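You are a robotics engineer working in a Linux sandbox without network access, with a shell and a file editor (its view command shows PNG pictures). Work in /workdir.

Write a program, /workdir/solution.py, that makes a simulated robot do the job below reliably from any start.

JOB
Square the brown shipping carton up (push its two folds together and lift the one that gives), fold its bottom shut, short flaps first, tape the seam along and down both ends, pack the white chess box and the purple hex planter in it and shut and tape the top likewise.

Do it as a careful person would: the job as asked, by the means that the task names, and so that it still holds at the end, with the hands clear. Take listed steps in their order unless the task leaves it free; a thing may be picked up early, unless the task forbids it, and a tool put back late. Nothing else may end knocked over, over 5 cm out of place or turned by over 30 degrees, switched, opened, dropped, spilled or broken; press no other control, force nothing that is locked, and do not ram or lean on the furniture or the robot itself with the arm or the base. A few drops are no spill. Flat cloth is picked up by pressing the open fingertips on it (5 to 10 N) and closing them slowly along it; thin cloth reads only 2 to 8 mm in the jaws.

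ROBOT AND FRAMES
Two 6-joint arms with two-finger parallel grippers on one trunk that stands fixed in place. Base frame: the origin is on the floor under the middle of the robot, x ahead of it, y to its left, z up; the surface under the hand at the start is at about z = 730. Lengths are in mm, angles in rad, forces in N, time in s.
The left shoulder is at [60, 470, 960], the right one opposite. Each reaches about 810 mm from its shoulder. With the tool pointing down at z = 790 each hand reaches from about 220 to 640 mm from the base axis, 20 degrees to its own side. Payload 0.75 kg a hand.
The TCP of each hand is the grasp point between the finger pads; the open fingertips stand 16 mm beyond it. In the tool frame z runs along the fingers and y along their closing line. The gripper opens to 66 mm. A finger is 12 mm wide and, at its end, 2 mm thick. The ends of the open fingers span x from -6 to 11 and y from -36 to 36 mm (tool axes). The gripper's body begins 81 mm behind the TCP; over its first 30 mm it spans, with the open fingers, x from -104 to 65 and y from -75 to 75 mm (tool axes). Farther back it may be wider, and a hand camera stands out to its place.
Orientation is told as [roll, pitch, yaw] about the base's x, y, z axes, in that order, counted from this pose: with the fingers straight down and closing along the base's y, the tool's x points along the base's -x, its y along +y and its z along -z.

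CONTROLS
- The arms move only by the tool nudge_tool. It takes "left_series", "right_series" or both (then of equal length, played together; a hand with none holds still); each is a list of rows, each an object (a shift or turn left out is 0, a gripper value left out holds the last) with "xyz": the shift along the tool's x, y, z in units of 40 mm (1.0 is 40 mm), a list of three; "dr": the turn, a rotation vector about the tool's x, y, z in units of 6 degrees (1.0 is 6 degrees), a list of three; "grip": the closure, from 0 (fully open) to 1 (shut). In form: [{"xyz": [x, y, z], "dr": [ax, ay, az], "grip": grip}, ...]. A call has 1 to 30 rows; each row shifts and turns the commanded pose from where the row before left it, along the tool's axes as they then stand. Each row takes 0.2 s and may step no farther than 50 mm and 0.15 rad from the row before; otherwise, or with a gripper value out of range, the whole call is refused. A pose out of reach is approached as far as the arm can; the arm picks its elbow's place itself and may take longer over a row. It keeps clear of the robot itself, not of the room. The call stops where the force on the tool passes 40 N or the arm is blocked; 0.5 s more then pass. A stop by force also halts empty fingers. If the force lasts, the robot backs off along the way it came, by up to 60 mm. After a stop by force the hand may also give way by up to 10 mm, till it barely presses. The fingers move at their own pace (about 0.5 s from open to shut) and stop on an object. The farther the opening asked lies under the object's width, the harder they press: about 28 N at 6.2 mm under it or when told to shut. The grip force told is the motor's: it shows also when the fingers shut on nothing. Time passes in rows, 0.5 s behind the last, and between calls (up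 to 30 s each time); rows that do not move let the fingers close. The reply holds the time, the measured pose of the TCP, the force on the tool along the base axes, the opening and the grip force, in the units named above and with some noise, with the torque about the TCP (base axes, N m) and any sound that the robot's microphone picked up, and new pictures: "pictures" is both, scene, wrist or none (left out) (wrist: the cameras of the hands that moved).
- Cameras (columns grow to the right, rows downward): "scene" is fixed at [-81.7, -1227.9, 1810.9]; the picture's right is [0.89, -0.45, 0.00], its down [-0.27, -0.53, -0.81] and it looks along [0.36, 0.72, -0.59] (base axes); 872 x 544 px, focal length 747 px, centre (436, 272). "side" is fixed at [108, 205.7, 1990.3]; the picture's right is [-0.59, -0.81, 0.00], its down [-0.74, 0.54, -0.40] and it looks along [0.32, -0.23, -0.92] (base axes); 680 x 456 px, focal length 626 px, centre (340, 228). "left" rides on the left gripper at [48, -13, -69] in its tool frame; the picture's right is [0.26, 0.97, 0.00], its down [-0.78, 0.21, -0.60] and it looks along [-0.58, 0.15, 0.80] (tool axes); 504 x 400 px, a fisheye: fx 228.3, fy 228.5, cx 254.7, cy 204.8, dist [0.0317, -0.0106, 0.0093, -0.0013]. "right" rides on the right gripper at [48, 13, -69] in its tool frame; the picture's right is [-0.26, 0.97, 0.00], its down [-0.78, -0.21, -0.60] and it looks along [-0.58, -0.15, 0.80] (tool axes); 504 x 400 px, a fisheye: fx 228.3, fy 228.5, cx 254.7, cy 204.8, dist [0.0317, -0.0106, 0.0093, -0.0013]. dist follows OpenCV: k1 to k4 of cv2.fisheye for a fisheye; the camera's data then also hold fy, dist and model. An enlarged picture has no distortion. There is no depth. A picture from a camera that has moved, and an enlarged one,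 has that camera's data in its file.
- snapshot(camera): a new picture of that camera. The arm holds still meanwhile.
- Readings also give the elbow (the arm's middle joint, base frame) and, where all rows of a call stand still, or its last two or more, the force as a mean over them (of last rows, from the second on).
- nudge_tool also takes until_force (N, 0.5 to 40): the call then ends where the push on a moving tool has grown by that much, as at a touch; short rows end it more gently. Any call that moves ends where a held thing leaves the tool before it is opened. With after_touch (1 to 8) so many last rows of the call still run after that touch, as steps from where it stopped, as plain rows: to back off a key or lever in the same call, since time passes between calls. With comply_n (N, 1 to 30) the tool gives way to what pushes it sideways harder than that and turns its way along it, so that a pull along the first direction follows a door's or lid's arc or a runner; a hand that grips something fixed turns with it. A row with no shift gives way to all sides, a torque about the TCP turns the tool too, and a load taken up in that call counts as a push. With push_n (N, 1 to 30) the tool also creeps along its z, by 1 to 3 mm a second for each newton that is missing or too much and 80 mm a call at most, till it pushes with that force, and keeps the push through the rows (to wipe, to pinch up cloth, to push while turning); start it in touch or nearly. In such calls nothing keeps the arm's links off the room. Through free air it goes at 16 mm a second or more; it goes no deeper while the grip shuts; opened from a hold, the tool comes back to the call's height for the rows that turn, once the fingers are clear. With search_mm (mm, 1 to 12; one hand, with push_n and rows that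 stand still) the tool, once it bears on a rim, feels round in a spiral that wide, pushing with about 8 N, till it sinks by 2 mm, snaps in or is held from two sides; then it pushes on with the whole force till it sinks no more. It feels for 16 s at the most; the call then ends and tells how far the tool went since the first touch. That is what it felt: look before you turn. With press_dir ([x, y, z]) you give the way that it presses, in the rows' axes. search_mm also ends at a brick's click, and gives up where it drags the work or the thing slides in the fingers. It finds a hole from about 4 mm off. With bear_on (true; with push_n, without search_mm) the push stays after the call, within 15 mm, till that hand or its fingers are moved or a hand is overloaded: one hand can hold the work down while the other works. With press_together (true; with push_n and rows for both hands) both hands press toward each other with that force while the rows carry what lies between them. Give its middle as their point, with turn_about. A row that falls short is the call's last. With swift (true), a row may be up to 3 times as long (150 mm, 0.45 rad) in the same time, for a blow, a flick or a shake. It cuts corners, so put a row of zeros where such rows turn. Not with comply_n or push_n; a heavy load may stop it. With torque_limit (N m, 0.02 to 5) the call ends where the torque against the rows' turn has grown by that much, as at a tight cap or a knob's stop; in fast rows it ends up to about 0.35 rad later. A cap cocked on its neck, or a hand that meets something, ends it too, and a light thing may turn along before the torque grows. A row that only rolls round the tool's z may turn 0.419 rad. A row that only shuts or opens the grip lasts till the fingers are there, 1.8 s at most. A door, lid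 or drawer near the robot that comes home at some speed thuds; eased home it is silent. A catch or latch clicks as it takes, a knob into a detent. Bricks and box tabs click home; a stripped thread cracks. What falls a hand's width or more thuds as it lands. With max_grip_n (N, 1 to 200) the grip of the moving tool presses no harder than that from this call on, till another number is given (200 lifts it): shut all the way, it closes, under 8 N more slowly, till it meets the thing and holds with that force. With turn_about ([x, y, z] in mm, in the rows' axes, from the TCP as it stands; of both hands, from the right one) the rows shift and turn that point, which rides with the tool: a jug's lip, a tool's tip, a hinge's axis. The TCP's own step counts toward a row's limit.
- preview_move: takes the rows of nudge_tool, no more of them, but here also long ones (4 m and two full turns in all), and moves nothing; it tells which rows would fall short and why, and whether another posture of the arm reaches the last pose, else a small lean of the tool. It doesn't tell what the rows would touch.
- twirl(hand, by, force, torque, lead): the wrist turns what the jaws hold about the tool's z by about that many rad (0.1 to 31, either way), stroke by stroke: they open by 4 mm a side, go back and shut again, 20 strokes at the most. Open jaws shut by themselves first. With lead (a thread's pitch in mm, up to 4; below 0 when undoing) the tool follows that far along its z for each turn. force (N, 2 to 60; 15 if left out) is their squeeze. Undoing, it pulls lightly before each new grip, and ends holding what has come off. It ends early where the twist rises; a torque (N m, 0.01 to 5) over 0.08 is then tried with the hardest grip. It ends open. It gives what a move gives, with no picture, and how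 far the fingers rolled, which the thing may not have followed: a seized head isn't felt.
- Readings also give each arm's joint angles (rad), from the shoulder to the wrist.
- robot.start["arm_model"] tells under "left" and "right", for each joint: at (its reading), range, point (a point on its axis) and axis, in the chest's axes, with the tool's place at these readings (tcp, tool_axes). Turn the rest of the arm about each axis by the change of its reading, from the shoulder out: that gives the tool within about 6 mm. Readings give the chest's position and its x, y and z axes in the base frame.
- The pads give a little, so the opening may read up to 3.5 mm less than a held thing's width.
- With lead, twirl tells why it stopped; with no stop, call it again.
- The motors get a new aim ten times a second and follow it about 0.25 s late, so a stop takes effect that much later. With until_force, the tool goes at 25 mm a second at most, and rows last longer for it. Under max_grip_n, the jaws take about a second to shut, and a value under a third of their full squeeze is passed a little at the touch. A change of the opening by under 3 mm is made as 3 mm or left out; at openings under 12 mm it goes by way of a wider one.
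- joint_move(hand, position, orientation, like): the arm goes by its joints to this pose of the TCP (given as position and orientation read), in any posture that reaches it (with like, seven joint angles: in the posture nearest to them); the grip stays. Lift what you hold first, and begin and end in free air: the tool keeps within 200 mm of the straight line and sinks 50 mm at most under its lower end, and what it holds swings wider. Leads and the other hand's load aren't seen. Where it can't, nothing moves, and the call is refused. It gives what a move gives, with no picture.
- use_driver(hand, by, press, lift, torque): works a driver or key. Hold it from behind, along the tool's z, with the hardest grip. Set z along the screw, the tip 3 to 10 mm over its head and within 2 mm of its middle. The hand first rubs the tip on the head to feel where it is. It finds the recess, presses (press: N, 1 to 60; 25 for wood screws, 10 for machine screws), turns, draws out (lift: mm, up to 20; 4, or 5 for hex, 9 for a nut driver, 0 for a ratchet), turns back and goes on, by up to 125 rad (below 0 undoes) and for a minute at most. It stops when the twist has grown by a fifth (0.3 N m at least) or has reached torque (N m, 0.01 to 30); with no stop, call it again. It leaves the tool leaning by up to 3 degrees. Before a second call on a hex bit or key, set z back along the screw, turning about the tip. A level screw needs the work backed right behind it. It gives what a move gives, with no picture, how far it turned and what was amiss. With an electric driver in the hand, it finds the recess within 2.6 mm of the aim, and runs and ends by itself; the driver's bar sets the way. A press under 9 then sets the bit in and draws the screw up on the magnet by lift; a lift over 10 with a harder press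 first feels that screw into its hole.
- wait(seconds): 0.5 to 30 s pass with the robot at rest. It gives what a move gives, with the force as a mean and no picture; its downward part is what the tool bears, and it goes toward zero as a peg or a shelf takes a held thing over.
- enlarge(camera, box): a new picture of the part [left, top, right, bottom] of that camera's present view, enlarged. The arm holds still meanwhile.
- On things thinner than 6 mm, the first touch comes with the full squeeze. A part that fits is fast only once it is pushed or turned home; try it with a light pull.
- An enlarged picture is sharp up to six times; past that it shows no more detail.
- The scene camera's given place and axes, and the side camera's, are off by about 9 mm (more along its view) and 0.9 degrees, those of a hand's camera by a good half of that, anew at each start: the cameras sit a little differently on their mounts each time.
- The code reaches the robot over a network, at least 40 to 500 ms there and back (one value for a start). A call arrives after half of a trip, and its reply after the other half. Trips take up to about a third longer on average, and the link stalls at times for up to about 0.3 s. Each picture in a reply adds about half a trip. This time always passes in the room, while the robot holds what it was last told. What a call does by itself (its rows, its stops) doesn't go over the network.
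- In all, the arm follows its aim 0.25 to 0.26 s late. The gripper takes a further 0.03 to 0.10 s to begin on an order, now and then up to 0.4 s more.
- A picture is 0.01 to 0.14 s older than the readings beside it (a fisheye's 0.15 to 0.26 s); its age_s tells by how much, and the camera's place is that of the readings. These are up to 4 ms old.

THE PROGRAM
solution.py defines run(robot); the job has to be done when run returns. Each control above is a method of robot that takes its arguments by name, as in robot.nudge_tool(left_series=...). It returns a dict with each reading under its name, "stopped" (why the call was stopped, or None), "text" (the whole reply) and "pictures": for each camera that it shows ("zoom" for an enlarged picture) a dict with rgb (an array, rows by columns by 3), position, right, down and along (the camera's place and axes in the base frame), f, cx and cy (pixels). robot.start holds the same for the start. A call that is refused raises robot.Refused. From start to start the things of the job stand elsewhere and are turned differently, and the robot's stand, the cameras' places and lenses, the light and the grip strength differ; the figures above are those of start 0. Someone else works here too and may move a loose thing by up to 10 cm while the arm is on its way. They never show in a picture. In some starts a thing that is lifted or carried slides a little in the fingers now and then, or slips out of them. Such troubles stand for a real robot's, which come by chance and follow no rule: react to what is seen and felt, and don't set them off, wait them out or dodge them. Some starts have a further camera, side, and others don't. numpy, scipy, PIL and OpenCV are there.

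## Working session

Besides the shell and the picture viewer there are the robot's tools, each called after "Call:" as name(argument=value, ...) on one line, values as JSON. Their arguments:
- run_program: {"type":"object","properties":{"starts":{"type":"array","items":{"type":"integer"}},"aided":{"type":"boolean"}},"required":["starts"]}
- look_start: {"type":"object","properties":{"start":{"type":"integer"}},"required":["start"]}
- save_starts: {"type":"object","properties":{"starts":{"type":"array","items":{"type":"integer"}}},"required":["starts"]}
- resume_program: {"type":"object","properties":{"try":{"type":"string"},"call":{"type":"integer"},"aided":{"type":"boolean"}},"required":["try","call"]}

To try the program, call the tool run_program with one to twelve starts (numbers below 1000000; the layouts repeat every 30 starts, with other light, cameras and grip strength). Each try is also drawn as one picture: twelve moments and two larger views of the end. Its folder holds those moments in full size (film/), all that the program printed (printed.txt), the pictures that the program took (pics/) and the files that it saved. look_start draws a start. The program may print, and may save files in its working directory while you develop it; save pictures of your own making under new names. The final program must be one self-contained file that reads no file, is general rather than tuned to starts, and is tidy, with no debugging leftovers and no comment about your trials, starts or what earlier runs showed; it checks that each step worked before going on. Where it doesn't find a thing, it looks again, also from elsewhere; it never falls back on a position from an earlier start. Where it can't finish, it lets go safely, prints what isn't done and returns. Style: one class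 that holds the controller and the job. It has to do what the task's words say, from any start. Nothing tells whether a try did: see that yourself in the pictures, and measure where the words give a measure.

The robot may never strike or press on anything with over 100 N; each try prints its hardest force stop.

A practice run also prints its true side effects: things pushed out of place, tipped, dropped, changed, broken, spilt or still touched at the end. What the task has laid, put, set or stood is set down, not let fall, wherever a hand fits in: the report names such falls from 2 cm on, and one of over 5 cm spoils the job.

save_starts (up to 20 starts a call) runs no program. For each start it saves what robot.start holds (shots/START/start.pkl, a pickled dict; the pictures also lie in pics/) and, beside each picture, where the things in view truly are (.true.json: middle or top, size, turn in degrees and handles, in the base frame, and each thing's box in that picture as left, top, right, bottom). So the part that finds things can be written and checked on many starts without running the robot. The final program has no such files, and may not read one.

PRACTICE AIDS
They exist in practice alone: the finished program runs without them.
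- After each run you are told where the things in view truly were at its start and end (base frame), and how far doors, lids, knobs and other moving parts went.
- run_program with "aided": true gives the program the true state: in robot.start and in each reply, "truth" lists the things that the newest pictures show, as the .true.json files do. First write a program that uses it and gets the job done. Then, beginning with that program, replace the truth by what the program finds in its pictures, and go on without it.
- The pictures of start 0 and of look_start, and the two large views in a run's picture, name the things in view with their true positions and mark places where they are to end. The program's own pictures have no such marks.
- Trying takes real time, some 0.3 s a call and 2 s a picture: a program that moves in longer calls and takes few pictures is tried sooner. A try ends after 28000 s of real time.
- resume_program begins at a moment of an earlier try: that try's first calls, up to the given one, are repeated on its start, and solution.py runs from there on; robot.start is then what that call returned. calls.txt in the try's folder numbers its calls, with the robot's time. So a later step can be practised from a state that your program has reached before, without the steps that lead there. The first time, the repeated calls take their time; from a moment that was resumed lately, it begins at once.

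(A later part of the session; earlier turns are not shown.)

```bash
cd /workdir && cat src/50_flat.py src/60_flaps.py
```

```text
    # ------------------------------------------------------------------ from flat to standing

    FLAT_PLACE, FLAT_HEADING = vec(412, -165, 0), -90.0

    def see_flat(self):
        views = []
        for side in (vec(-0.2, -0.3, 1), vec(-0.5, 0.2, 1), vec(0.2, -0.6, 1)):
            views.append(self.peek("right", self.carton.p, side, 320))
            found = self.fit_carton(views, self.carton)
            for place in self.spot("carton", views)[:int(found.share < 0.8)]:
                place[2] -= 180 * round((place[2] - heading(self.carton.R[:, 0])) / 180)
                found = self.fit_carton(views, self.flat(*place))
            if found.share > 0.8 and found.count > 50:
                return self.note_carton(found.carton)
        raise Unfinished("the flat carton isn't to be seen")

    def pressing(self, hand, points):
        """The poses in which shut fingers, leaning no more than they must, pass through these points."""
        out = unit((np.mean(points, 0) - self.SHOULDER[hand]) * LEVEL)
        frames = [(tilt, frame(out * sin(tilt) - Z * cos(tilt), np.cross(Z, out))) for tilt in (12, 20, 28, 36, 44)]
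        return self.choose(hand, [(tilt, [self.at_tip(p, R, 1) for p in points]) for tilt, R in frames])

    def slide_flat(self, spots, to, by):
        """Presses on the flat at spots (by hand, from its middle), and so moves it and turns it."""
        middle = self.carton.p * LEVEL + Z * (TABLE + 12)
        ways = {h: self.pressing(h, [middle + (to - middle) * LEVEL * share + turn(Z, by * share) @ spot
                                     for share in np.linspace(0, 1, 5)]) for h, spot in spots.items()}
        for h, (first, *_) in ways.items():
            self.travel(h, first._replace(p=first.p + Z * 35))
        if self.move(**{h: w[0]._replace(push=-Z * 9) for h, w in ways.items()}, step=12):
            self.move(**{h: [way._replace(push=-Z * 9) for way in w] for h, w in ways.items()}, step=16)
        self.move(**{h: [self.shifted(h, Z * z) for z in (0, 2, 5, 10, 45)] for h in ways})
        self.note_carton(self.flat(*to[:2], heading(self.carton.R[:, 0]) + by))

    def arrange_flat(self):
        """Lays the flat between the hands, its bottom flaps toward the robot."""
        for _ in range(14):
            by, off = wrap(self.FLAT_HEADING - heading(self.carton.R[:, 0])), (self.carton.p - self.FLAT_PLACE) * LEVEL
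            if abs(by) < 5 and abs(off[0]) < 15 and abs(off[1]) < 30:
                return
            if abs(by) < 5 or norm(off - Y * 40) > 70:
                self.slide_flat({"right": np.zeros(3)}, self.FLAT_PLACE + Y * 40 * (abs(by) >= 5), 0)
            else:
                stroke = by / np.ceil(abs(by) / 55)
                line = toward(90 - stroke / 2)
                self.slide_flat({"left": line * 100, "right": line * -80}, self.FLAT_PLACE + Y * 40 * (stroke != by), stroke)
                self.travel("left", Way(vec(400, 150, 920), DOWN))
            self.see_flat()
        raise Unfinished("the flat carton can't be laid straight")

    def see_carton(self, hand, sides, distance=300, angles=(), **freedom):
        """Looks at the carton from these sides, and from more till the pictures agree with one shape and place."""
        views = [self.peek(hand, self.carton.p + Z * 30, side, distance) for side in sides]
        guesses = [self.carton._replace(angle=angle) for angle in angles or [self.carton.angle]]
        best = self.fit_carton(views, guesses[0], **freedom, reaches=(36, 24, 16, 10, 6, 4, 3))
        for side in (Z, turn(Z, 60) @ sides[0], turn(Z, -60) @ sides[0], None):
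            if best.share > 0.7:
                self.note_carton(best.carton)
                return views
            if side is not None:
                views.append(self.peek(hand, self.carton.p, side, distance + 60))
                points = self.grid(self.carton.p[2] - TABLE)
                card = self.likeness(views, points, self.MARKS["carton"][0]) > 0
                card &= np.linalg.norm(points - self.carton.p, axis=-1) < 300
                middle = points[card].mean(0) if card.any() else self.carton.p
                best = max((self.fit_carton(views, guess, **freedom, reaches=(40, 32, 24, 16, 10, 6))
                            for guess in [best.carton, *guesses, *(guess._replace(p=middle) for guess in guesses)]),
                           key=lambda found: found.share)
                best = self.fit_carton(views, best.carton, **freedom)
        raise Unfinished("the carton isn't as expected")

    def bar_left_fold(self):
        """Plants the left fingertips on the table beside the left fold."""
        u = self.carton.R[:, 0]
        fold = (self.carton.p - u * (self.LENGTH + self.WIDTH * cos(self.carton.angle)) / 2) * LEVEL + Z * TABLE
        above, near, planted = self.choose("left", [
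            (0, [self.at_tip(fold - u * gap + Z * z, frame(u * sin(40) - Z * cos(40), side * u), 1)
                 for gap, z in ((30, 35), (10, 9), (10, 1))]) for side in (1, -1)])
        self.travel("left", above)
        self.move(left=near, step=12)
        self.move(left=planted._replace(push=-Z * 7), step=4)

    def fork(self, crease, angle, tilt, push, out=0, up=0, inner=False):
        """The open right hand at the right fold, with the walls at an angle; its outer fingertip is on the fold."""
        u = self.carton.R[:, 0]
        R = frame(-u * sin(tilt) - Z * cos(tilt), -u)
        fold = crease + (u * cos(angle) + Z * sin(angle)) * self.WIDTH
        return Way(fold + u * out + Z * up - R @ vec(2.5, 33 if inner else -33, 16), R, 0, push)

    # For each try at opening the flat: how high above the table the right finger meets the fold, and its push.
    OPENINGS = ((8.5, 8), (7.3, 9), (9.6, 9), (8.5, 11), (6.3, 10), (10.6, 10), (7.5, 12), (9.5, 12))

    def lift_right_fold(self):
        """Pushes the two folds together and lifts the right one till the walls part; gives the crease below it."""
        u, start, planted = self.carton.R[:, 0], self.carton.angle, self.goal["left"]
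        up, lifted = -4 if start < 10 else -8, np.clip(start + 15, 32, 87)

        def crease():
            middle = self.carton.p * LEVEL + Z * (TABLE + self.PLY)
            return middle + u * ((self.tip("left") - middle) @ u + self.LENGTH + 3)

        def edge():
            p, R = self.pose("right")
            return p + R @ vec(2.5, -33, 16)

        def bracing(force):
            return planted._replace(push=planted.push + u * force * 0.6)

        self.travel("right", self.fork(crease(), start, 22, None, 32, 30))
        for height, force in self.OPENINGS if start < 10 else ((None, 2),):
            for _ in range(3):
                self.move(left=planted, right=self.fork(crease(), start, 22, None, 28, up), step=10)
                self.settle("right", 0.8)
                self.move(left=[planted, bracing(force)], step=6,
                          right=[self.fork(crease(), start, 22, push, out, up) for push, out in ((None, 4), (-u * force, -6))])
                miss = edge()[2] - TABLE - height if height else 0
                self.probe(f"pushed {up:.1f} z{edge()[2]-TABLE:.1f}")
                if abs(miss) < 1.2:
                    break
                up = np.clip(up - 0.7 * miss, -8, 2)
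            before = norm(edge() - self.tip("left"))
            self.move(right=[self.fork(crease(), start + (lifted - start) * share, 22, -u * force * (1 - share ** 2 / 2), 0, up)
                             for share in (0.25, 0.5, 0.75, 1)], left=bracing(force / 2), step=5)
            shortened = before - norm(edge() - self.tip("left"))
            self.probe(f"lifted {shortened:.1f}")
            if start >= 10 or 6 < shortened < 22:
                self.move(left=planted)
                return crease(), lifted
            if shortened < 14:
                self.move(right=[self.fork(crease(), angle, 22, None, out) for angle, out in ((16, 7), (4, 4), (3, 28))], step=12)
            else:
                self.move(right=self.fork(crease(), start, 22, None, 28, 30))
        raise Unfinished("the flat carton doesn't open")

    def overfold(self, crease, start):
        """Leads the right fold round till the walls stand square, and presses them on to their stop to set the creases."""
        u = self.carton.R[:, 0]
        self.move(right=[self.fork(crease, angle, min(22, 43 - angle * 0.35), -u * 1.5, 0, -4)
                         for angle in np.linspace(start, 89, 6)[1:]], step=8)
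        self.move(right=self.fork(crease, 89, 6, -Z * 13, -65, self.PLY, inner=True), step=4)
        self.probe("pressed")
        self.move(left=[self.shifted("left", by) for by in (Z * 12, Z * 50 - u * 60, Z * 130 - u * 170)], step=25)
        self.probe("left off")
        self.move(right=[self.fork(crease, angle, 4, -Z * press, -65, self.PLY, inner=True)
                         for angle, press in ((98, 12), (107, 9), (116, 6), (125, 5), (135, 5), (135, 9))], step=10)
        self.probe("over")
        self.call("wait", seconds=4)
        self.move(right=[self.fork(crease, angle, 4, None, -65, self.PLY + up, inner=True)
                         for angle, up in ((134, 0), (122, 2), (110, 6), (100, 14), (95, 50))], step=12)
        self.probe("released")
        self.note_carton(self.rested(self.carton._replace(p=crease - u * self.LENGTH / 2, angle=86.0)))

    def square(self):
        for _ in range(6):
            self.bar_left_fold()
            astray = self.tip("left")[1] - self.FLAT_PLACE[1] - 190
            if astray > 45:
                self.move(left=[self.shifted("left", Z * 8), self.shifted("left", Z * 8 - Y * astray),
                                self.shifted("left", Z * 130)], step=15)
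                self.note_carton(self.carton._replace(p=self.carton.p - Y * (astray - 10)))
            else:
                self.overfold(*self.lift_right_fold())
            self.see_carton("right", [vec(-1, -0.2, 0.8), vec(-0.2, -0.6, 1)], angles=(self.carton.angle, 60, 30), angle=15)
            if self.carton.angle > 85:
                return
        raise Unfinished("the carton doesn't stay square")

    WORK_PLACE, WORK_HEADING = vec(350, -125, 0), -42.0

    def stand_up(self):
        """Pinches the upper wall through the near opening, and stands the tube on its far flaps."""
        tube = self.carton
        u, v, _ = tube.R.T
        edge = self.hinges(tube)[3][0] - v * 120.5

        def hook(inward, height, tilt):
            along, up = v * cos(tilt) - Z * sin(tilt), v * sin(tilt) + Z * cos(tilt)
            return Way(edge + v * inward + Z * height - along * 16 + up * 33, frame(along, -up), 0)

        def raised(share, height):
            M = turn(Z, wrap(self.WORK_HEADING - heading(u)) * max(0, 2 * share - 1)) @ turn(-u, 90 * min(1, 2 * share))
            return self.rested(tube._replace(p=tube.p + (self.WORK_PLACE - tube.p) * share, R=M @ tube.R), height)

        grip = Way((edge + v * 72 - tube.p) @ tube.R, tube.R.T @ frame(v, -Z))
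        self.travel("right", hook(-20, 60, 46))
        self.move(right=hook(-20, -22, 40), step=20)
        self.settle("right")
        self.move(right=[hook(10, -25, 34), hook(45, -26, 24), hook(80, -25, 14)], step=15)
        self.grip("right", 1)
        self.probe("pinched")
        self.move(right=[self.holding(raised(share, 26), grip) for share in np.linspace(0.1, 1, 19)], step=25)
        self.probe("raised")
        self.move(right=self.holding(raised(1, -1), grip), step=8)
        self.grip("right", 0.6)
        self.move(right=self.shifted("right", Z * 120))
        self.note_carton(raised(1, 0))
        self.see_standing()

    # ------------------------------------------------------------------ the flaps

    def upper_end(self):
        return int(self.carton.R[2, 1] > 0)

    def rim(self):
        """The middle of the standing carton's rim, and the ways along its seam (to the left) and across it."""
        along = self.carton.R[:, 0] * np.sign(self.carton.R[:, 0] @ toward(125))
        return self.carton.p + Z * 50.5, along, np.cross(along, Z)

    def folded(self, walls, angle):
        """The carton with the upper flaps on these walls at an angle."""
        flaps = self.carton.flaps.copy()
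        flaps[self.upper_end(), walls] = angle
        return self.carton._replace(flaps=flaps)

    def see_standing(self, hand="right", walls=()):
        """Updates the standing carton's place and squareness, and measures how far the flaps on these walls are folded."""
        near = unit((self.SHOULDER[hand] - self.carton.p) * LEVEL)
        views = self.see_carton(hand, [Z + 0.7 * turn(Z, bearing) @ near for bearing in (-40, 50)], 290, angle=2)
        for wall in walls:
            guesses = [self.folded(wall, angle) for angle in (5, 25, 45, 65, 88)]
            doubt = 0.01 + 8 * (guesses[0].flaps != guesses[1].flaps)
            found = [self.fit_carton(views, guess, flaps=doubt, reaches=(10, 6, 4, 3)) for guess in guesses]
            log("   flap", wall, [(round(f.carton.flaps[self.upper_end(), wall]), int(f.score)) for f in found])
            self.note_carton(max(found, key=lambda found: found.score).carton)
        return self.carton.flaps[self.upper_end()]

    def fold(self, wall, path):
        """Runs a finger's back over a flap's edge and follows it inward.

        The path gives that finger's tip: how far inward of and above the crease, its tilt, the grip's closure,
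        and the force with which it presses down so that the carton doesn't slide.
        """
        middle, out, _, half = self.hinges(self.carton)[wall]
        crease = middle + Z * half - out * self.PLY / 2

        def way(inward, height, tilt, grip, press, side, skew):
            ahead = turn(Z, skew) @ out
            along, across = ahead * sin(tilt) - Z * cos(tilt), -ahead * cos(tilt) - Z * sin(tilt)
            return self.at_tip(crease - out * inward + Z * height - across * 33 * (1 - grip), frame(along, side * across),
                               grip, -Z * press)

        skews = (0,) if wall < 2 else range(-45, 46, 15)
        ways = self.choose("right", [(abs(skew) / 3, [way(*step, side, skew) for step in path])
                                     for side in (1, -1) for skew in skews])
        self.travel("right", ways[0]._replace(p=ways[0].p + Z * 25))
        self.move(right=ways[0], step=15)
        self.settle("right")
        self.move(right=ways[1:], step=10)
        self.probe(f"folded {wall}")

    def fold_short_flap(self, wall):
        """Folds a short flap in and pinches it against its wall, so that it springs back no farther than level."""
        self.fold(wall, [(-42, 68, 45, 0, 0), (-39, 60, 45, 0, 9), (-28, 55, 45, 0, 8), (-8, 47, 45, 0, 4),
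                         (16, 38, 45, 0, 3), (36, 22, 38, 0, 2), (45, 5, 22, 0, 2), (40, -10, 8, 0, 2), (32, -22, 0, 0, 2),
                         (20, -22, 0, 0.45, 0), (8, -22, 0, 0.75, 0), (5, -22, 0, 1, 0)])
        self.grip("right", 0.5)
        self.move(right=self.shifted("right", Z * 125))
        self.note_carton(self.folded(wall, 88))

    def fold_long_flap(self, wall):
        self.fold(wall, [(-42, 68, 46, 0, 0), (-39, 60, 46, 0, 15), (-28, 55, 46, 0, 14), (-8, 47, 46, 0, 8),
                         (14, 38, 45, 0, 6), (30, 24, 35, 0, 6), (43, 11, 25, 0, 6), (48, 2, 18, 0, 7)])
        inward = -self.hinges(self.carton)[wall][1]
        self.move(right=[self.shifted("right", by) for by in (Z * 28 - inward * 4, Z * 75 - inward * 18)], step=20)
        self.note_carton(self.folded(wall, 43))

    def fold_flaps(self):
        """Folds the short flaps level, then the long ones as far as they stay."""
        _, along, across = self.rim()
        outward = [hinge[1] for hinge in self.hinges(self.carton)]
        order = sorted((0, 1), key=lambda wall: -outward[wall] @ along) + sorted((2, 3), key=lambda wall: outward[wall] @ across)
        for wall in order:
            fold, enough = (self.fold_short_flap, 72) if wall < 2 else (self.fold_long_flap, 34)
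            for _ in range(5):
                if self.carton.flaps[self.upper_end(), wall] > enough:
                    break
                fold(wall)
                self.see_standing("right", [wall])
            else:
                raise Unfinished("a flap doesn't stay folded")
```

```bash
cd /workdir && cat src/70_tape.py src/80_flip.py
```

```text
    # ------------------------------------------------------------------ the tape

    END = LENGTH / 2 + PLY
    # For each pass over a stretch of the seam: how far beside it the roller aims, and how much harder it presses.
    PASSES = ((0, 1), (8, 1), (-8, 1.1), (0, 1.25), (15, 1.25), (-15, 1.25))

    def take_gun(self):
        """Grasps the gun by the front of its handle and lifts it; gives the hand's pose for laying it back."""
        self.find("tape gun", "right")
        grips = [(3 * abs(skew) + 3 * abs(tilt - 40),
                  Way(vec(-78, -26.4, 27), turn(Z, skew) @ turn(Y, -tilt) @ DOWN @ turn(Z, 180)))
                 for skew in range(-12, 13, 2) for tilt in (28, 32, 36, 40)]
        grip, lifted = self.take("tape gun", "right", grips, lambda place: [(0, [Way(place.p + Z * 110, place.R)])])
        self.gun_home = self.gun_home or self.places["tape gun"]
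        self.in_hand(grip)
        self.move(right=lifted, step=12)
        self.see_gun()
        return self.holding(self.gun_home, grip)

    def put_gun(self, home):
        """Lays the gun down, nose first, where it was found."""
        self.travel("right", Way(home.p + Z * 110, home.R), 25)
        self.move(right=Way(home.p - Z * 3, home.R), step=8)
        self.note("tape gun", *self.gun_home[:2])
        self.let_go("right")

    def in_hand(self, grip, free=True):
        """Notes how the gun lies in the right hand; while it hangs free, the hand's tilt is to follow its swivel."""
        self.gun = grip
        self.bear("tape gun", "right", grip)
        self.point["right"], self.load["right"] = (self.ROLLER - grip.p) @ grip.R, ((Z * 29 - grip.p) @ grip.R, 1)
        if free:
            self.swivel = np.degrees(np.arctan2(grip.R[0, 2], -grip.R[2, 2]))

    def see_gun(self, free=True):
        turns = ((0, 0), (-12, 0), (12, 0), (0, 7), (0, -7))[:5 if free else 1]
        self.in_hand(self.see_held("tape gun", "right", self.look("right"), self.gun, (6, 1.5, 4, 4, 10, 5), turns)
                     or self.gun, free)

    def track_carton(self):
        """Follows the carton, which gives a little, by the camera or the fingertips of the hand that holds it."""
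        if self.pinned is not None:
            self.note_carton(self.carton._replace(p=self.pinned + self.tip("left") * LEVEL))
            return
        found = self.fit_carton([self.look("left")], self.carton, reaches=(40, 32, 24, 16, 10, 6, 4))
        self.note_carton(found.carton if found.share > 0.66 and found.count > 25 else self.carton)

    def station(self, s, pitch, force=0, gap=0, aside=0):
        """The right hand's pose with the roller on the seam, s from its middle; past the ends, s runs down the walls.

        Pitch is how far the gun's nose points back along the seam.
        """
        middle, along, across = self.rim()
        down = max(abs(s) - self.END, 0)
        out = along * np.sign(s) if down else Z
        roller = (middle + along * np.clip(s, -self.END, self.END) + across * aside + Z * (self.PLY - down)
                  + out * (self.ROLLER_RADIUS + gap))
        nose, back = -Z * cos(pitch) - along * sin(pitch), Z * sin(pitch) - along * cos(pitch)
        R = frame(across * cos(self.swivel) + nose * sin(self.swivel), -back)
        return Way(roller - R @ self.point["right"], R, None, -out * force)

    def hover(self, *stations):
        """Takes the roller through stations (s, pitch, gap) that lie off the card."""
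        self.trim["right"] = np.zeros(3)
        self.move(right=[self.station(s, pitch, 0, gap) for s, pitch, gap in stations], step=12)

    def touch_down(self, s, pitch, force, aside):
        """Presses the roller on a station; gives the force that is felt just before the touch."""
        self.see_gun()
        self.track_carton()
        self.move(right=self.station(s, pitch, 0, 20, aside), step=12)
        self.settle("right")
        self.move(right=self.station(s, pitch, 0, 12, aside), step=5)
        self.settle("right", axes=self.rim()[2][None])
        self.sounds, idle = [], self.felt("right")
        self.move(right=self.station(s, pitch, 0, -4, aside), step=5)
        self.trim["right"] += self.rim()[2] * force * (abs(s) < self.END)
        self.roller("touch")
        for _ in range(3):
            if not self.rips():
                self.roll(s, pitch, force, aside, idle)
        return idle

    def roll(self, s, pitch, force, aside, idle):
        """Rolls on to a station, and corrects track and force from there on; tells whether the roller is on the card."""
        way = self.station(s, pitch, force, -4, aside)
        if not self.move(right=way, step=5):
            return False
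        self.see_gun(free=False)
        inward, lag = unit(way.push), self.lag("right")
        amend = lag - inward * (lag @ inward)
        if abs(s) > self.END:
            slopes = self.leverage("right", self.true_angles("right"), self.point["right"]) @ inward
            amend += inward * 700 * (self.STIFFNESS @ slopes ** 2) * (force - (self.felt("right") - idle) @ inward)
        self.trim["right"] = np.clip(self.trim["right"] + 0.6 * amend, -25, 25)
        self.roller(f"{s:.0f}")
        return lag @ inward > -10 and norm(lag) < 20

    def rips(self):
        """How often tape has been heard coming off the roll: once for each short stretch that sticks."""
        return sum(sound.count("rip") for sound in self.sounds)

    def hold_flaps(self):
        """Presses both long flaps level, with one open finger on each."""
        middle, along, across = self.rim()
        above, *pressing = self.choose("left", [
            (0, [self.at_tip(middle + along * 50 + Z * height, R, 0, -Z * force)
                 for height, force in ((75, 0), (48, 0), (36, 8), (24, 14), (12, 20), (4, 26))])
            for R in (frame(-along * sin(37) - Z * cos(37), side * across) for side in (1, -1)) if R[2, 0] < 0])
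        self.travel("left", above)
        self.move(left=pressing[0], step=15)
        self.settle("left", 1.5)
        self.move(left=pressing[1:], step=8)
        self.pinned = None
        self.note_carton(self.folded([2, 3], 88))

    def hold_side(self):
        """Presses on the carton beside the seam, out of the gun's way."""
        middle, along, across = self.rim()
        spot, ahead = middle + along * 65 + across * 54 + Z * self.PLY, -0.46 * along - 0.89 * across
        above, near, touching, pressing = self.choose("left", [
            (0, [self.at_tip(spot + Z * height, frame(ahead * sin(58) - Z * cos(58), side * np.cross(Z, ahead)), 1, -Z * force)
                 for height, force in ((60, 0), (18, 0), (-1, 0), (-1, 12))]) for side in (1, -1)])
        self.move(left=[self.shifted("left", by) for by in (Z * 10, Z * 50 + along * 50)], step=15)
        self.travel("left", above)
        self.move(left=near, step=15)
        self.settle("left")
        self.move(left=touching, step=8)
        self.pinned = self.carton.p - self.tip("left") * LEVEL
        self.move(left=pressing, step=8)
        self.track_carton()

    def tape_wall(self, stations, pitch):
        for aside, harder in self.PASSES:
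            self.hover((stations[0], pitch, 20))
            idle = self.touch_down(stations[0], pitch, 2.6 * harder, aside)
            for count, s in enumerate(stations[1:]):
                self.roll(s, pitch, 2.6 * harder, aside, idle)
                if self.rips() >= 3:
                    return s
                if count and not self.rips():
                    break
            self.hover((s, pitch, 20))
        raise Unfinished("the tape doesn't stick on an end wall")

    def tape_seam(self):
        """Rolls along the seam; the left hand makes way once enough tape holds the flaps."""
        for aside, harder in self.PASSES:
            s = -98
            self.hover((s, 10, 22))
            idle = self.touch_down(s, 10, 7 * harder, aside)
            while s < 104 and (s < 88 or self.rips() < 12) and self.rips() > (s + 80) / 17.5:
                if self.pinned is None and s > -12:
                    self.hold_side()
                s += 13 if s < 70 else 6
                if not self.roll(s, 10, (7 if self.pinned is None else 5.5) * harder, aside, idle):
                    break
            self.hover((s, 10, 22))
            if self.rips() >= 12:
                return
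        raise Unfinished("the tape doesn't stick along the seam")

    def run_tape(self, done):
        """Tapes up one end, along the seam and down the other end, and cuts the tape; done lists what is stuck."""
        ready = self.station(-125, -45, 0, 70)
        _, along, across = self.rim()
        self.travel("right", Way(ready.p + Z * 10 - across * 120, turn(along, 35) @ ready.R), 25)
        self.see_gun()
        self.hover((-125, -45, 60))
        if "first end" not in done:
            self.tape_wall(np.arange(-156, -109, 9), -55)
            done.append("first end")
            self.hover((-115, -55, 8))
        self.hover((-109, -45, 22), (-108, -25, 22), (-98, 10, 22))
        if "seam" not in done:
            self.tape_seam()
            done.append("seam")
        self.hover((90, 10, 22), (108, 40, 22), (109, 55, 22))
        s = self.tape_wall(np.arange(121, 167, 9), 62)
        done.append("last end")
        for pitch in (50, 42, 36, 30, 24):
            if not any("snap" in sound for sound in self.sounds):
                self.move(right=self.station(s, pitch, 2.5), step=8)
        self.hover((s, 35, 25), (109, 35, 40), (100, 25, 70))

    def tape(self):
        """Does the taping and lays the gun back; where it slips out of the hand, takes it up again."""
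        done = []
        for _ in range(5):
            with suppress(Slipped):
                home = self.take_gun()
                self.mark("gun")
                if "last end" not in done:
                    self.run_tape(done)
                return self.put_gun(home)
        raise Unfinished("the tape gun keeps slipping")

    def seal(self):
        """Shuts and tapes the end of the carton that is up."""
        for _ in range(4):
            self.fold_flaps()
            self.mark("folded")
            self.park("right")
            self.see_standing("left")
            self.hold_flaps()
            if self.see_standing("right", [2, 3])[2:].min() > 72:
                self.tape()
            self.move(left=[self.shifted("left", Z * z) for z in (10, 80)], step=20)
            self.note_carton(self.folded([2, 3], 88))
            if self.see_standing("left", [2, 3])[2:].min() > 72:
                return self.note_carton(self.folded([0, 1, 2, 3], 90))
            self.park("left")
        raise Unfinished("the flaps don't stay shut")

    # ------------------------------------------------------------------ turning the carton over

    PACK_PLACE = vec(380, 0, 0)
    DIAGONAL = np.degrees(np.arctan2(WIDTH + 2 * PLY, LENGTH + 2 * PLY))

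    def clasp(self, middle, azimuth, roll, force=0, back=0, tilt=23):
        """The open hands astride two opposite corners, rolled about the level diagonal between these (90 to -90)."""
        up = -np.cross(toward(azimuth), Z) * cos(roll) + Z * sin(roll)
        reach = np.hypot(self.LENGTH, self.WIDTH) / 2 + 5.5 - 33 * sin(2 * self.DIAGONAL) + back
        tilt, ways = tilt * sin(roll), {}
        for hand, ahead in zip(HANDS, (-toward(azimuth), toward(azimuth))):
            across = np.cross(ahead, up)
            R = frame(ahead * cos(tilt) - up * sin(tilt), across)
            edge = vec(2.5 + 8.5 * np.clip(tilt / 9, -1, 1), 0, 16)
            ways[hand] = Way(middle - ahead * reach + across * 33 * cos(2 * self.DIAGONAL) - R @ edge, R, 0, ahead * force)
        return ways

    def move_both(self, poses, step):
        return self.move(**{hand: [pose[hand] for pose in poses] for hand in HANDS}, step=step)

    def flip(self, force=11):
        """Clasps the carton between both hands, lifts it, turns it bottom down and sets it down."""
        rim, along, _ = self.rim()
        middle, azimuth = rim - Z * 58, heading(along) - self.DIAGONAL
        for hand in HANDS:
            self.travel(hand, self.clasp(middle + Z * 25, azimuth, 90, back=70, tilt=28)[hand])
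        self.move(**self.clasp(middle, azimuth, 90, back=14), step=20)
        for hand in HANDS:
            self.settle(hand)
        self.probe("near")
        self.move(**self.clasp(middle, azimuth, 90), step=6)
        self.probe("touch")
        self.move(**self.clasp(middle, azimuth, 90, force), step=6)
        self.probe("squeezed")
        lifted, end = middle + Z * 25, self.PACK_PLACE + Z * (middle[2] + 25)
        self.move_both([self.clasp(lifted + (end - lifted) * share, azimuth + (90 - azimuth) * share, 90, force)
                        for share in np.linspace(0, 1, 5)], 15)
        self.probe("carried")
        for rolls in np.split(np.arange(82.5, -91, -7.5), 4):
            self.move_both([self.clasp(self.PACK_PLACE + Z * (TABLE + 25 + max(115 * sin(roll), -68 * sin(roll)) + 122 * cos(roll)),
                                       90, roll, force) for roll in rolls], 25)
            self.probe(f"rolled {rolls[-1]}")
        low = self.PACK_PLACE + Z * (TABLE + 70)
        self.move(**self.clasp(low - Z * 3, 90, -90, force), step=6)
        self.probe("down")
        self.move_both([self.clasp(low, 90, -90, back=back) for back in (0, 45)], 8)
        self.move(**self.clasp(low + Z * 60, 90, -90, back=90, tilt=30))
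        self.probe("clear")
        M = turn(Y, 180) @ turn(Z, 90 - azimuth)
        self.note_carton(self.rested(self.carton._replace(p=self.PACK_PLACE, R=M @ self.carton.R)))
        self.park("right")
        self.see_standing("left")
```

```bash
cd /workdir && cat src/85_pack.py src/90_job.py src/99_tail.py dev/hook.py tests/all.py; cat tools/s; cat dev/vis.py | head -70
```

```text
    # ------------------------------------------------------------------ packing

    def packing_grips(self, name):
        """Grips at a thing's top that leave room for the hand, which has to lean to get between the flaps."""
        yaws, offset, height, tilt = (((0, 180), -38, 43, 5) if name == "chess box" else (range(0, 360, 60), 4, 42, 22))
        return [Way(turn(Z, yaw) @ vec(offset, 0, height), turn(Z, yaw) @ turn(Y, tilt) @ turn(Z, 180) @ DOWN) for yaw in yaws]

    def far_side(self):
        """The way from the carton's middle to the long wall that lies away from the left arm."""
        across = self.rim()[2]
        return across * np.sign(across @ (self.carton.p - self.SHOULDER["left"]))

    def dip(self, from_wall, height, along=0):
        """The left hand's pose over the carton's floor, with its camera side low, this far from the far wall."""
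        far = self.far_side()
        return Way(self.carton.p * LEVEL + far * (self.WIDTH / 2 - from_wall) + self.rim()[1] * along + Z * (TABLE + height),
                   frame(far * sin(22) - Z * cos(22), np.cross(Z, far)))

    def see_packed(self, name, guess):
        """Notes where a thing lies in the carton; tells whether the pictures show it there."""
        views = []
        for side in (Z, Z + 0.25 * self.rim()[1], Z - 0.25 * self.rim()[1]):
            views.append(self.peek("left", self.carton.p, side, 230))
            self.note_carton(self.fit_carton(views, self.carton).carton)
            cameras = [self.camera(view.hand, view.q) for view in views]

            def stage(x):
                parts = self.placed(name, guess.p + x[:3], turn(Z, x[3]) @ guess.R) + hiding(self.things["carton"])
                return [(camera, parts) for camera in cameras]

            found = self.fit(views, stage, np.zeros(4), vec(10, 10, 3, 8), (16, 12, 8, 5, 3))
            log("packed", found.share, found.count, found.x)
            if found.share > 0.55 and found.count > 10:
                self.places[name] = Way(guess.p + found.x[:3], turn(Z, found.x[3]) @ guess.R)
                return True
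        return False

    def pack(self, name, floor):
        """Sets a thing down in the middle of the carton, where the short flaps will pass it."""
        self.find(name, "left")
        camera_side = heading(-self.far_side())
        grips = [(abs(wrap(heading(self.places[name].R @ grip.R[:, 0]) - camera_side)), grip) for grip in self.packing_grips(name)]
        grip, lifted = self.take(name, "left", grips, lambda place: [(0, [Way(place.p + Z * 50, place.R)])])
        self.move(left=lifted, step=15)
        self.item(name, "lifted")
        self.travel("left", self.dip(60, 275), 25)
        view = self.look("left")
        self.note_carton(self.fit_carton([view], self.carton).carton)
        seen = self.see_held(name, "left", view, grip, (4, 1.5, 3, 3, 8, 4))
        log("held", self.last.share, self.last.count, self.last.x)
        grip = seen or grip
        R = self.dip(0, 0).R @ grip.R.T
        corners = np.vstack([part.p + part.body.corners @ part.R.T for part in self.placed(name, -R @ grip.p, R)])
        reach, along = corners @ self.far_side(), -corners.mean(0) @ self.rim()[1]
        from_wall, height = max(reach.max() + 2, 38), max(floor - TABLE - corners[:, 2].min() - 1, 74)
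        self.move(left=self.dip(from_wall + 6, 262, along), step=15)
        self.settle("left", 1.5)
        self.item(name, "above")
        self.move(left=[self.dip(from_wall + 6, 185, along), self.dip(from_wall, 148, along)], step=12)
        self.settle("left", 1.5)
        self.item(name, "in")
        self.move(left=self.dip(from_wall, height + 12, along), step=10)
        self.settle("left", 2.5, Z[None])
        self.item(name, "low")
        self.move(left=self.dip(from_wall, height, along), step=4)
        self.item(name, "down")
        p, hand = self.pose("left")
        self.emptied("left")
        self.grip("left", 0)
        self.item(name, "open")
        self.move(left=self.shifted("left", Z * 130), step=20)
        guess = Way((p - hand @ grip.R.T @ grip.p) * LEVEL + Z * floor, turn(Z, heading(hand @ grip.R[0])))
        self.item(name, "left")
        if not self.see_packed(name, guess):
            raise Unfinished(f"the {name} isn't where it was put")

    def pack_things(self):
        """Lays the chess box across the carton's floor and stands the planter on it."""
        for name, floor in (("chess box", TABLE + 4), ("planter", TABLE + 42)):
            for _ in range(4):
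                with suppress(Slipped):
                    self.pack(name, floor)
                    break
            else:
                raise Unfinished(f"the {name} keeps slipping")
            self.mark(name)
        self.park("left")
        self.see_standing()

    def place_carton(self):
        """Drags the carton by an upright flap to where the gun reaches all of its seam."""
        for _ in range(6):
            by, off = wrap(self.WORK_HEADING - heading(self.carton.R[:, 0]), 180), (self.WORK_PLACE - self.carton.p) * LEVEL
            if abs(by) < 4 and norm(off) < 14:
                return
            plans = []
            for (middle, out, length, half), side, tilt, turned in product(
                    self.hinges(self.carton), (1, -1), (-15, 0, 15), {by, wrap(by + 180) if abs(by) > 60 else by}):
                spot, R = middle + Z * (half + 24) - self.carton.p, turn(out, tilt) @ frame(-Z, side * out)
                drag = [Way(self.carton.p + off * share + turn(Z, turned * share) @ spot + Z * 3, turn(Z, turned * share) @ R)
                        for share in np.linspace(0, 1, 7)]
                plans.append((abs(tilt) + abs(turned) / 10 - length / 5,
                              [Way(drag[0].p + Z * 90, R, 0.3), Way(drag[0].p - Z * 3, R), *drag]))
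            above, pinch, *drag = self.choose("right", plans)
            self.travel("right", above)
            self.settle("right")
            self.move(right=pinch, step=15)
            self.grip("right", 1)
            self.probe("pinched")
            self.move(right=drag, step=10)
            self.probe("dragged")
            self.move(right=self.shifted("right", -Z * 3))
            self.grip("right", 0.3)
            self.move(right=self.shifted("right", Z * 90))
            self.note_carton(self.carton._replace(p=self.carton.p + off, R=drag[-1].R @ pinch.R.T @ self.carton.R))
            self.see_standing()
        raise Unfinished("the carton can't be brought to its place")

    # ------------------------------------------------------------------ the job

    def lay_out(self):
        self.clear_table()
        self.travel("left", Way(vec(400, 150, 920), DOWN))
        self.see_flat()
        self.arrange_flat()

    def withdraw(self):
        """Sets down what the hands still hold, and takes them away from the work."""
        for hand in ("right", "left"):
            with suppress(Unfinished, Slipped, self.robot.Refused):
                name = self.carried[hand]
                if name:
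                    place = self.gun_home if name == "tape gun" else self.places[name]
                    way = self.holding(place, self.grasps[name])
                    self.travel(hand, Way(way.p + Z * 110, way.R), 25)
                    self.move(**{hand: way}, step=8)
                self.let_go(hand)
            with suppress(Unfinished, Slipped, self.robot.Refused):
                self.park(hand)

    def run(self):
        steps = (("finding the things", self.take_stock), ("laying the flat out", self.lay_out),
                 ("squaring the carton", self.square), ("standing it up", self.stand_up),
                 ("shutting and taping its bottom", self.seal), ("turning it over", self.flip),
                 ("packing it", self.pack_things), ("turning it to the gun", self.place_carton),
                 ("shutting and taping its top", self.seal))
        for index, (name, step) in enumerate(steps):
            if index < self.first: continue
            try:
                step()
            except (Unfinished, Slipped, self.robot.Refused) as trouble:
                log(traceback.format_exc()[-500:], getattr(self, "lastfit", ""))
                print(f"Not done: {', '.join(name for name, _ in steps[index:])} ({trouble}).")
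                return self.withdraw()
            self.mark(f"step{index}")
        for hand in HANDS:
            self.park(hand)
        print("The carton is packed, shut and taped.")

def run(robot):
    CartonPacker(robot).run()

# ---- development only
import sys, os, json, pickle, time, copy, glob, traceback
sys.path.insert(0,'/workdir/dev')
import lib as L
from lib import I, log, A
np.set_printoptions(precision=2, suppress=True, linewidth=200)
def pack(o):
    if isinstance(o,tuple) and hasattr(o,'_fields'): return ('#'+type(o).__name__,[pack(x) for x in o])
    if isinstance(o,dict): return {k:pack(v) for k,v in o.items()}
    if isinstance(o,list): return [pack(x) for x in o]
    return copy.deepcopy(o)
def unpack(o):
    if isinstance(o,tuple) and len(o)==2 and isinstance(o[0],str) and o[0][0]=='#': return globals()[o[0][1:]](*map(unpack,o[1]))
    if isinstance(o,dict): return {k:unpack(v) for k,v in o.items()}
    if isinstance(o,list): return [unpack(x) for x in o]
    return o
class Dev(CartonPacker):
    SKIP=('last','robot','reading','truth','fresh','n','states','t0','tag')
    def __init__(s,robot):
        s.truth={}; s.fresh={}; s.n=0; s.states=[]; s.t0=time.time(); s.absorb(robot.start); s.tag=''
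        CartonPacker.__init__(s,robot)
    def restore(s,run,tag=None):
        M=[m for f in glob.glob(f'/workdir/runs/{run}*/marks.pkl') for m in pickle.load(open(f,'rb')) if tag in (None,m[0])]
        t,clock,q,d=min(M,key=lambda m:abs(m[1]-s.reading['clock'])+20*norm(m[2]-np.r_[s.angles('left'),s.angles('right')]))
        s.__dict__.update(unpack(d)); log('restored',t,round(clock-s.reading['clock'],1))
    def mark(s,tag):
        s.states.append((tag,s.reading['clock'],np.r_[s.angles('left'),s.angles('right')],pack({k:v for k,v in s.__dict__.items() if k not in s.SKIP})))
        pickle.dump(s.states,open('marks.pkl','wb')); log(f"[{s.n} t={s.reading['clock']:.1f}] ==== {tag} (real {time.time()-s.t0:.0f})")
    def absorb(s,r):
        if r.get('truth'):
            s.fresh={L.short(t['name']):t for t in r['truth']}; s.truth.update(s.fresh)
    def call(s,name,**k):
        s.n+=1; r=CartonPacker.call(s,name,**k); s.absorb(r)
        for l in r.get('text','').split('\n'):
            if (l.startswith('heard') and 'rip' not in l) or 'out of reach' in l or 'fell short' in l: log('   ',l[:150],f"t={s.reading['clock']:.1f}")
        if r.get('stopped'): log(f"    STOP t={s.reading['clock']:.1f}",r['stopped'][:110])
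        if r.get('pictures'):
            with open('shots.txt','a') as f: print(json.dumps({'n':s.n,'clock':s.reading['clock'],'cams':list(r['pictures']),'pose':{h:[s.reading[h+k] for k in ('_position','_orientation','_width')] for h in HANDS},'q':{h:s.angles(h) for h in HANDS},'errors':s.errors,'truth':r.get('truth')},default=lambda a:np.asarray(a).tolist()),file=f)
        return r
    def box(s): return L.true_box(s.fresh)[:4]
    def theta(s): return L.true_box(s.fresh)[4]
    folds=L.Ctl.angles
    def st(s,tag='',hands=HANDS):
        out=f"[{s.n} t={s.reading['clock']:.1f}] {tag}"
        for h in hands: out+=f" |{h[0]} p{I(s.pose(h)[0])} lag{I(s.lag(h))} w{s.width(h):.0f}"
        log(out)
    def bs(s,tag,hands=HANDS):
        c,u,v,w=s.box(); s.st(f"{tag} {s.folds()} c{I(c)} u{I(u*100)} v{I(v*100)}",hands)
    FULL={'chess box':'white chess box','planter':'purple hex planter','tape gun':'blue tape gun'}
    off=np.zeros(3); first=0
    def locate(s,name,views,near=None):
        ok=CartonPacker.locate(s,name,views,near); t=s.truth.get(s.FULL[name]); out=f'  locate {name[:5]} {ok}'
        if ok and t:
            P=s.places[name]; p=vec(t['centre'])+(turn(Z,t['yaw'])@vec(35.5,8.5,0) if name=='tape gun' else 0)
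            out+=f" at{I(P.p[:2])} err{I((P.p-p-s.off)[:2])} {wrap(heading(P.R[:,0])-t['yaw']+30*(name=='planter'),60 if name=='planter' else 180):.0f}"
        log(out); return ok
    def fit_carton(s,views,guess,*a,**k):
        f=CartonPacker.fit_carton(s,views,guess,*a,**k); K=f.carton; out=f"  carton {f.share:.2f}/{f.count} at{I(K.p)} az{heading(K.R[:,0]):.0f} w{K.angle:.0f} {I(K.flaps[0])}{I(K.flaps[1])}"
        if s.fresh:
            p,u,v,w=s.box(); out+=f" err{I(K.p-p-s.off)} {wrap(heading(K.R[:,0])-heading(u)):.1f} true {s.folds()}"+(f" tilt{np.degrees(np.arccos(np.abs(vec(u[2],v[2],w[2])).max())):.0f}" if np.abs(vec(u[2],v[2],w[2])).max()<.999 else '')
        s.fits=getattr(s,'fits',0)+1; s.lastfit=out; return f
    def note_carton(s,K):
        CartonPacker.note_carton(s,K)
        if getattr(s,'fits',0): log(s.lastfit+(f' ({s.fits} fits)' if s.fits>1 else '')); s.fits=0
    def probe(s,tag,hand='right'):
        s.call('snapshot',camera='scene'); s.bs(tag)
    def take_stock(s):
        CartonPacker.take_stock(s); s.off=(s.carton.p-L.true_box(s.truth)[0])*LEVEL; log('offset',s.off)
START=int(__import__('re').findall(r'start(\d+)',os.getcwd()+' start0')[0])
def run(robot):
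    s=Dev(robot)
    try: test(s)
    except Exception: log(''.join(l for l in traceback.format_exc().splitlines(1) if '~~' not in l and '^^' not in l)[-330:],getattr(s,'lastfit',''))
    log(f"[{s.n} t={s.reading['clock']:.1f}] end (real {time.time()-s.t0:.0f})")
from scipy.optimize import least_squares
def gun_true(s):
    g=s.truth['blue tape gun']; G0=s.pose('right')[1]@s.gun.R.T; d=A(g['handles'][0])-A(g['centre'])
    def f(w):
        G=spin(w)@G0
        return np.r_[G@A(-93.3,-18.4,0)-d,(np.degrees(np.arccos(G[2,2]))-g['tilt'])*1.5,w*3]
    G=spin(least_squares(f,np.zeros(3)).x)@G0
    return A(g['centre'])+s.off+G@(A(35.5,8.5,-29)+s.ROLLER),G
def roller(s,tag=''):
    r,G=gun_true(s); p,u,v,w=L.true_box(s.truth)[:4]; _,e,n=s.rim(); e=unit(u*LEVEL)*np.sign(u@e); n=np.cross(e,Z); F=np.array([e,n,Z]); top=p+s.off+Z*54.3
    rips=s.rips()
    log(f"{tag} rol{I(F@(r-top))} err{I(F@(s.tip('right')-r))} lag{I(F@s.lag('right'))} tr{I(F@s.trim['right'])}{' F%.1f'%(e@s.felt('right')) if abs(e@(r-top))>112 else ''} g{np.degrees(np.arctan2(-G[:,0]@e,-G[2,0])):.0f} ax{G[2,2]*57:.0f} c{I(F[:2]@(top-s.rim()[0]))} {s.folds()[4:].split(' T')[0] if s.upper_end()==0 else s.folds()[s.folds().find('T'):]} t{np.degrees(np.arcsin(s.gun.R[0,2])):.0f} R{rips}{'' if 'blue tape gun' in s.fresh else '?'}")
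Dev.roller=roller
def see_gun(s,free=True):
    CartonPacker.see_gun(s,free); f=s.last
    if not free and f.share>.55: return f
    r,G=gun_true(s); e=np.degrees(twist((s.pose('right')[1]@s.gun.R.T).T@G))
    log(f"  gun {f.share:.2f}/{f.count} p{I(s.gun.p)} tilt{np.degrees(np.arcsin(s.gun.R[0,2])):.0f} err{I((s.tip('right')-r)@G)} rot{I(e)} lag{I(s.lag('right'))}"); return f
Dev.see_gun=see_gun

def give(s,h='right'): return (1000*(s.joints(h,*s.aim[h])-s.angles(h)-s.sag(h,s.true_angles(h)))).round(0)
def zoom(s,cam,p,size):
    P=s.call('snapshot',camera=cam)['pictures'][cam]; d=np.array([P[k] for k in ('right','down','along')])@(vec(p)-P['position']); u=vec(P['cx'],P['cy'])+P['f']*d[:2]/d[2]; r=P['f']*size/d[2]
    s.call('enlarge',camera=cam,box=[int(a) for a in (u[0]-r,u[1]-r*.75,u[0]+r,u[1]+r*.75)])
Dev.zoom=zoom

def item(s,name,tag=''):
    s.call('snapshot',camera='scene'); t=s.truth[s.FULL[name]]; p,u,v,w=L.true_box(s.truth)[:4]; _,e,n=s.rim(); e=unit(u*LEVEL)*np.sign(u@e); n=np.cross(e,Z); F=np.array([e,n,Z]); o=p*LEVEL+Z*730
    log(f"[{s.n} t={s.reading['clock']:.1f}] {tag} {name[:5]}{I(F@(A(t['centre'])-o))} yaw{wrap(t['yaw']-heading(e),180):.0f} tilt{t.get('tilt',0):.0f}{'' if s.FULL[name] in s.fresh else '?'} tcp{I(F@(s.pose('left')[0]-o-s.off))} lag{I(F@s.lag('left'))} w{s.width('left'):.0f} c{I(F[:2]@(p+s.off-s.carton.p))} {s.folds()}")
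Dev.item=item
def test(c):
    c.run()
#!/bin/bash
# one start's log, without routine lines: s RUN START [from-regex] [n]
cd /workdir; tools/lg ${1}_start$2/ 2>&1 | awk -v m="${3:-.}" '$0~m{on=1} on' | sed 's/ u([-0-9,]*) v([-0-9,]*)//; s/ B\[[-0?]* [-0?]* [-0?]* [-0?]*\]//; s/ T\[[-0-2?]* [-0-2?]* [-0-2?]* [-0-2?]*\]//; s/([-0-2]*,[-0-2]*,[-0-2]*,[-0-2]*)//g; s/ ax-*[0-9]*//' | cut -c1-170 | head -${4:-1000}
exec(open('/workdir/dev/off.py').read())
import sys; sys.path.insert(0,'/workdir/dev')
from data import load,sheet
import lib as L
np.set_printoptions(precision=2, suppress=True, linewidth=200)
def readcam(p): return vec(p['position']),Rotation.from_matrix(np.column_stack([p[k] for k in ('right','down','along')])).as_matrix()
def truecarton(t):
    p,u,v,w,th=L.true_box(t)
    return Carton(p,np.column_stack([u,v,w]),th,vec([[t.get(k+' '+e,{'now':0})['now'] for k in ('left','right','front','back')] for e in ('bottom','top')]))
def overlay(rgb,view,cam,parts,k=2,reach=3):
    im=cv2.resize(np.uint8(rgb),None,fx=k,fy=k,interpolation=cv2.INTER_CUBIC); r=c.match(view,cam,parts,reach)
    for p,o,t,i in zip(r.pixel,r.offset,r.trust,r.inner):
        col=((0,255,255) if i else (0,0,255)) if t>.2 and abs(o)<1.5 else ((255,255,0) if i else (255,0,0))
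        cv2.circle(im,tuple(int(a) for a in ((p+.5)*k-.5)*8),10,col,-1,cv2.LINE_AA,3)
    return im
TRUTH=pickle.load(open('/workdir/dev/truths.pkl','rb'))
def views_of(run,errors=None):
    """developed views of a run (with .rgb, .truth, .pic, .n)"""
    out=[]
    for d in load(run):
        h=d['hand']; sh=d['shot']; q=vec(sh['q'][h]) if 'q' in sh else c.joints(h,*d['pose'])
        c.reading[h+'_joint angles']=np.insert(q,2,0); c.reading[h+'_width']=d['width']
        if errors or 'errors' in sh: c.errors={k:vec(v) for k,v in (errors or sh['errors']).items()}
        v=c.develop(h,d['pic']); v.rgb=d['pic']['rgb']; v.truth=d['truth']; v.pic=d['pic']; v.n=d['n']; v.shot=sh; out.append(v)
    return out
```

```bash
cd /workdir && cat dev/off.py dev/data.py dev/ed.py; ls runs | tail -12; ls runs/086_start3 runs/086_start3/pics | head -60; tools/s 086 3 | head -30; tools/s 086 7 | head -20
```

```text
"""offline import of the built solution"""
import runpy,pickle,numpy as np,types
G=runpy.run_path('/workdir/solution.py'); globals().update({k:v for k,v in G.items() if k[:2]!='__'})
class R: start=pickle.load(open('/workdir/shots/2/start.pkl','rb'))
c=CartonPacker(R)
import json,glob,pickle,numpy as np
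from PIL import Image
import lib as L
def load(run):
    d=sorted(glob.glob(f'/workdir/runs/{run}*'))[0]; S=[json.loads(l) for l in open(d+'/shots.txt')]; out=[]
    for h in ('left','right'):
        fs=sorted(glob.glob(f'{d}/pics/*_{h}.png'),key=lambda f:int(f.split('/')[-1].split('_')[0])); ss=[s for s in S if h in s['cams']]
        for f,s in zip(fs[::-1],ss[::-1]):
            p=json.load(open(f[:-4]+'.json')); p['rgb']=np.array(Image.open(f).convert('RGB')); P=s['pose'][h]
            out.append(dict(hand=h,pic=p,pose=(L.A(P[0]),L.from_rpy(P[1])),width=P[2],truth={L.short(t['name']):t for t in s['truth'] or []},n=s['n'],file=f,shot=s))
    return sorted(out,key=lambda x:x['n'])
def sheet(ims,cols=3,out='/workdir/view/a.png',w=None):
    ims=[Image.fromarray(np.uint8(np.clip(i,0,255))) for i in ims]
    if w: ims=[i.resize((w,i.height*w//i.width),Image.LANCZOS) for i in ims]
    a,b=max(i.width for i in ims),max(i.height for i in ims); W=Image.new('RGB',(a*min(cols,len(ims)),b*(-(-len(ims)//cols))))
    for k,i in enumerate(ims): W.paste(i,(k%cols*a,k//cols*b))
    W.save(out)
def sub(p,*pairs):
    s=open(p).read()
    for a,b in zip(pairs[::2],pairs[1::2]):
        assert a in s,(p,a[:60]); s=s.replace(a,b)
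    open(p,'w').write(s)
def between(p,a,b,new):
    s=open(p).read(); i=s.index(a); j=s.index(b,i) if b else len(s); open(p,'w').write(s[:i]+new+s[j:])
080_start2
081_start2
082_start2
083_start2
084_start2
085_start2
086_start0
086_start11
086_start19
086_start29
086_start3
086_start7
runs/086_start3:
calls.txt
film
film.png
log.txt
pics
printed.txt
shots.txt
solution.py

runs/086_start3/pics:
000_left.json
000_left.png
000_right.json
000_right.png
000_scene.json
000_scene.png
000_side.json
000_side.png
007_left.json
007_left.png
011_left.json
011_left.png
015_left.json
015_left.png
019_left.json
019_left.png
023_left.json
023_left.png
027_left.json
027_left.png
030_left.json
030_left.png
036_right.json
036_right.png
040_right.json
040_right.png
044_right.json
044_right.png
048_right.json
048_right.png
052_right.json
052_right.png
056_right.json
056_right.png
060_right.json
060_right.png
067_left.json
067_left.png
071_left.json
071_left.png
075_left.json
075_left.png
079_left.json
079_left.png
083_left.json
083_left.png
086_left.json
086_left.png
090_left.json
# 086_start3
  locate chess False
  locate chess False
recent call last):
  File "solution.py", line 1724, in run
    step()
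    ~~~~^^
  File "solution.py", line 1801, in take_stock
    CartonPacker.take_stock(s); s.off=(s.carton.p-L.true_box(s.truth)[0])*LEVEL; log('offset',s.off)
    ~~~~~~~~~~~~~~~~~~~~~~~^^^
  File "solution.py", line 888, in take_stock
    self.find(name, "left")
    ~~~~~~~~~^^^^^^^^^^^^^^
  File "solution.py", line 768, in find
    raise Unfinished(f"the {name} isn't to be seen")
RuntimeError: the chess box isn't to be seen

[98 203.3] end (real 202)
# 086_start7
  locate chess False
  locate chess False
recent call last):
  File "solution.py", line 1724, in run
    step()
    ~~~~^^
  File "solution.py", line 1801, in take_stock
    CartonPacker.take_stock(s); s.off=(s.carton.p-L.true_box(s.truth)[0])*LEVEL; log('offset',s.off)
    ~~~~~~~~~~~~~~~~~~~~~~~^^^
  File "solution.py", line 888, in take_stock
    self.find(name, "left")
    ~~~~~~~~~^^^^^^^^^^^^^^
  File "solution.py", line 768, in find
    raise Unfinished(f"the {name} isn't to be seen")
RuntimeError: the chess box isn't to be seen

[98 207.3] end (real 209)
```

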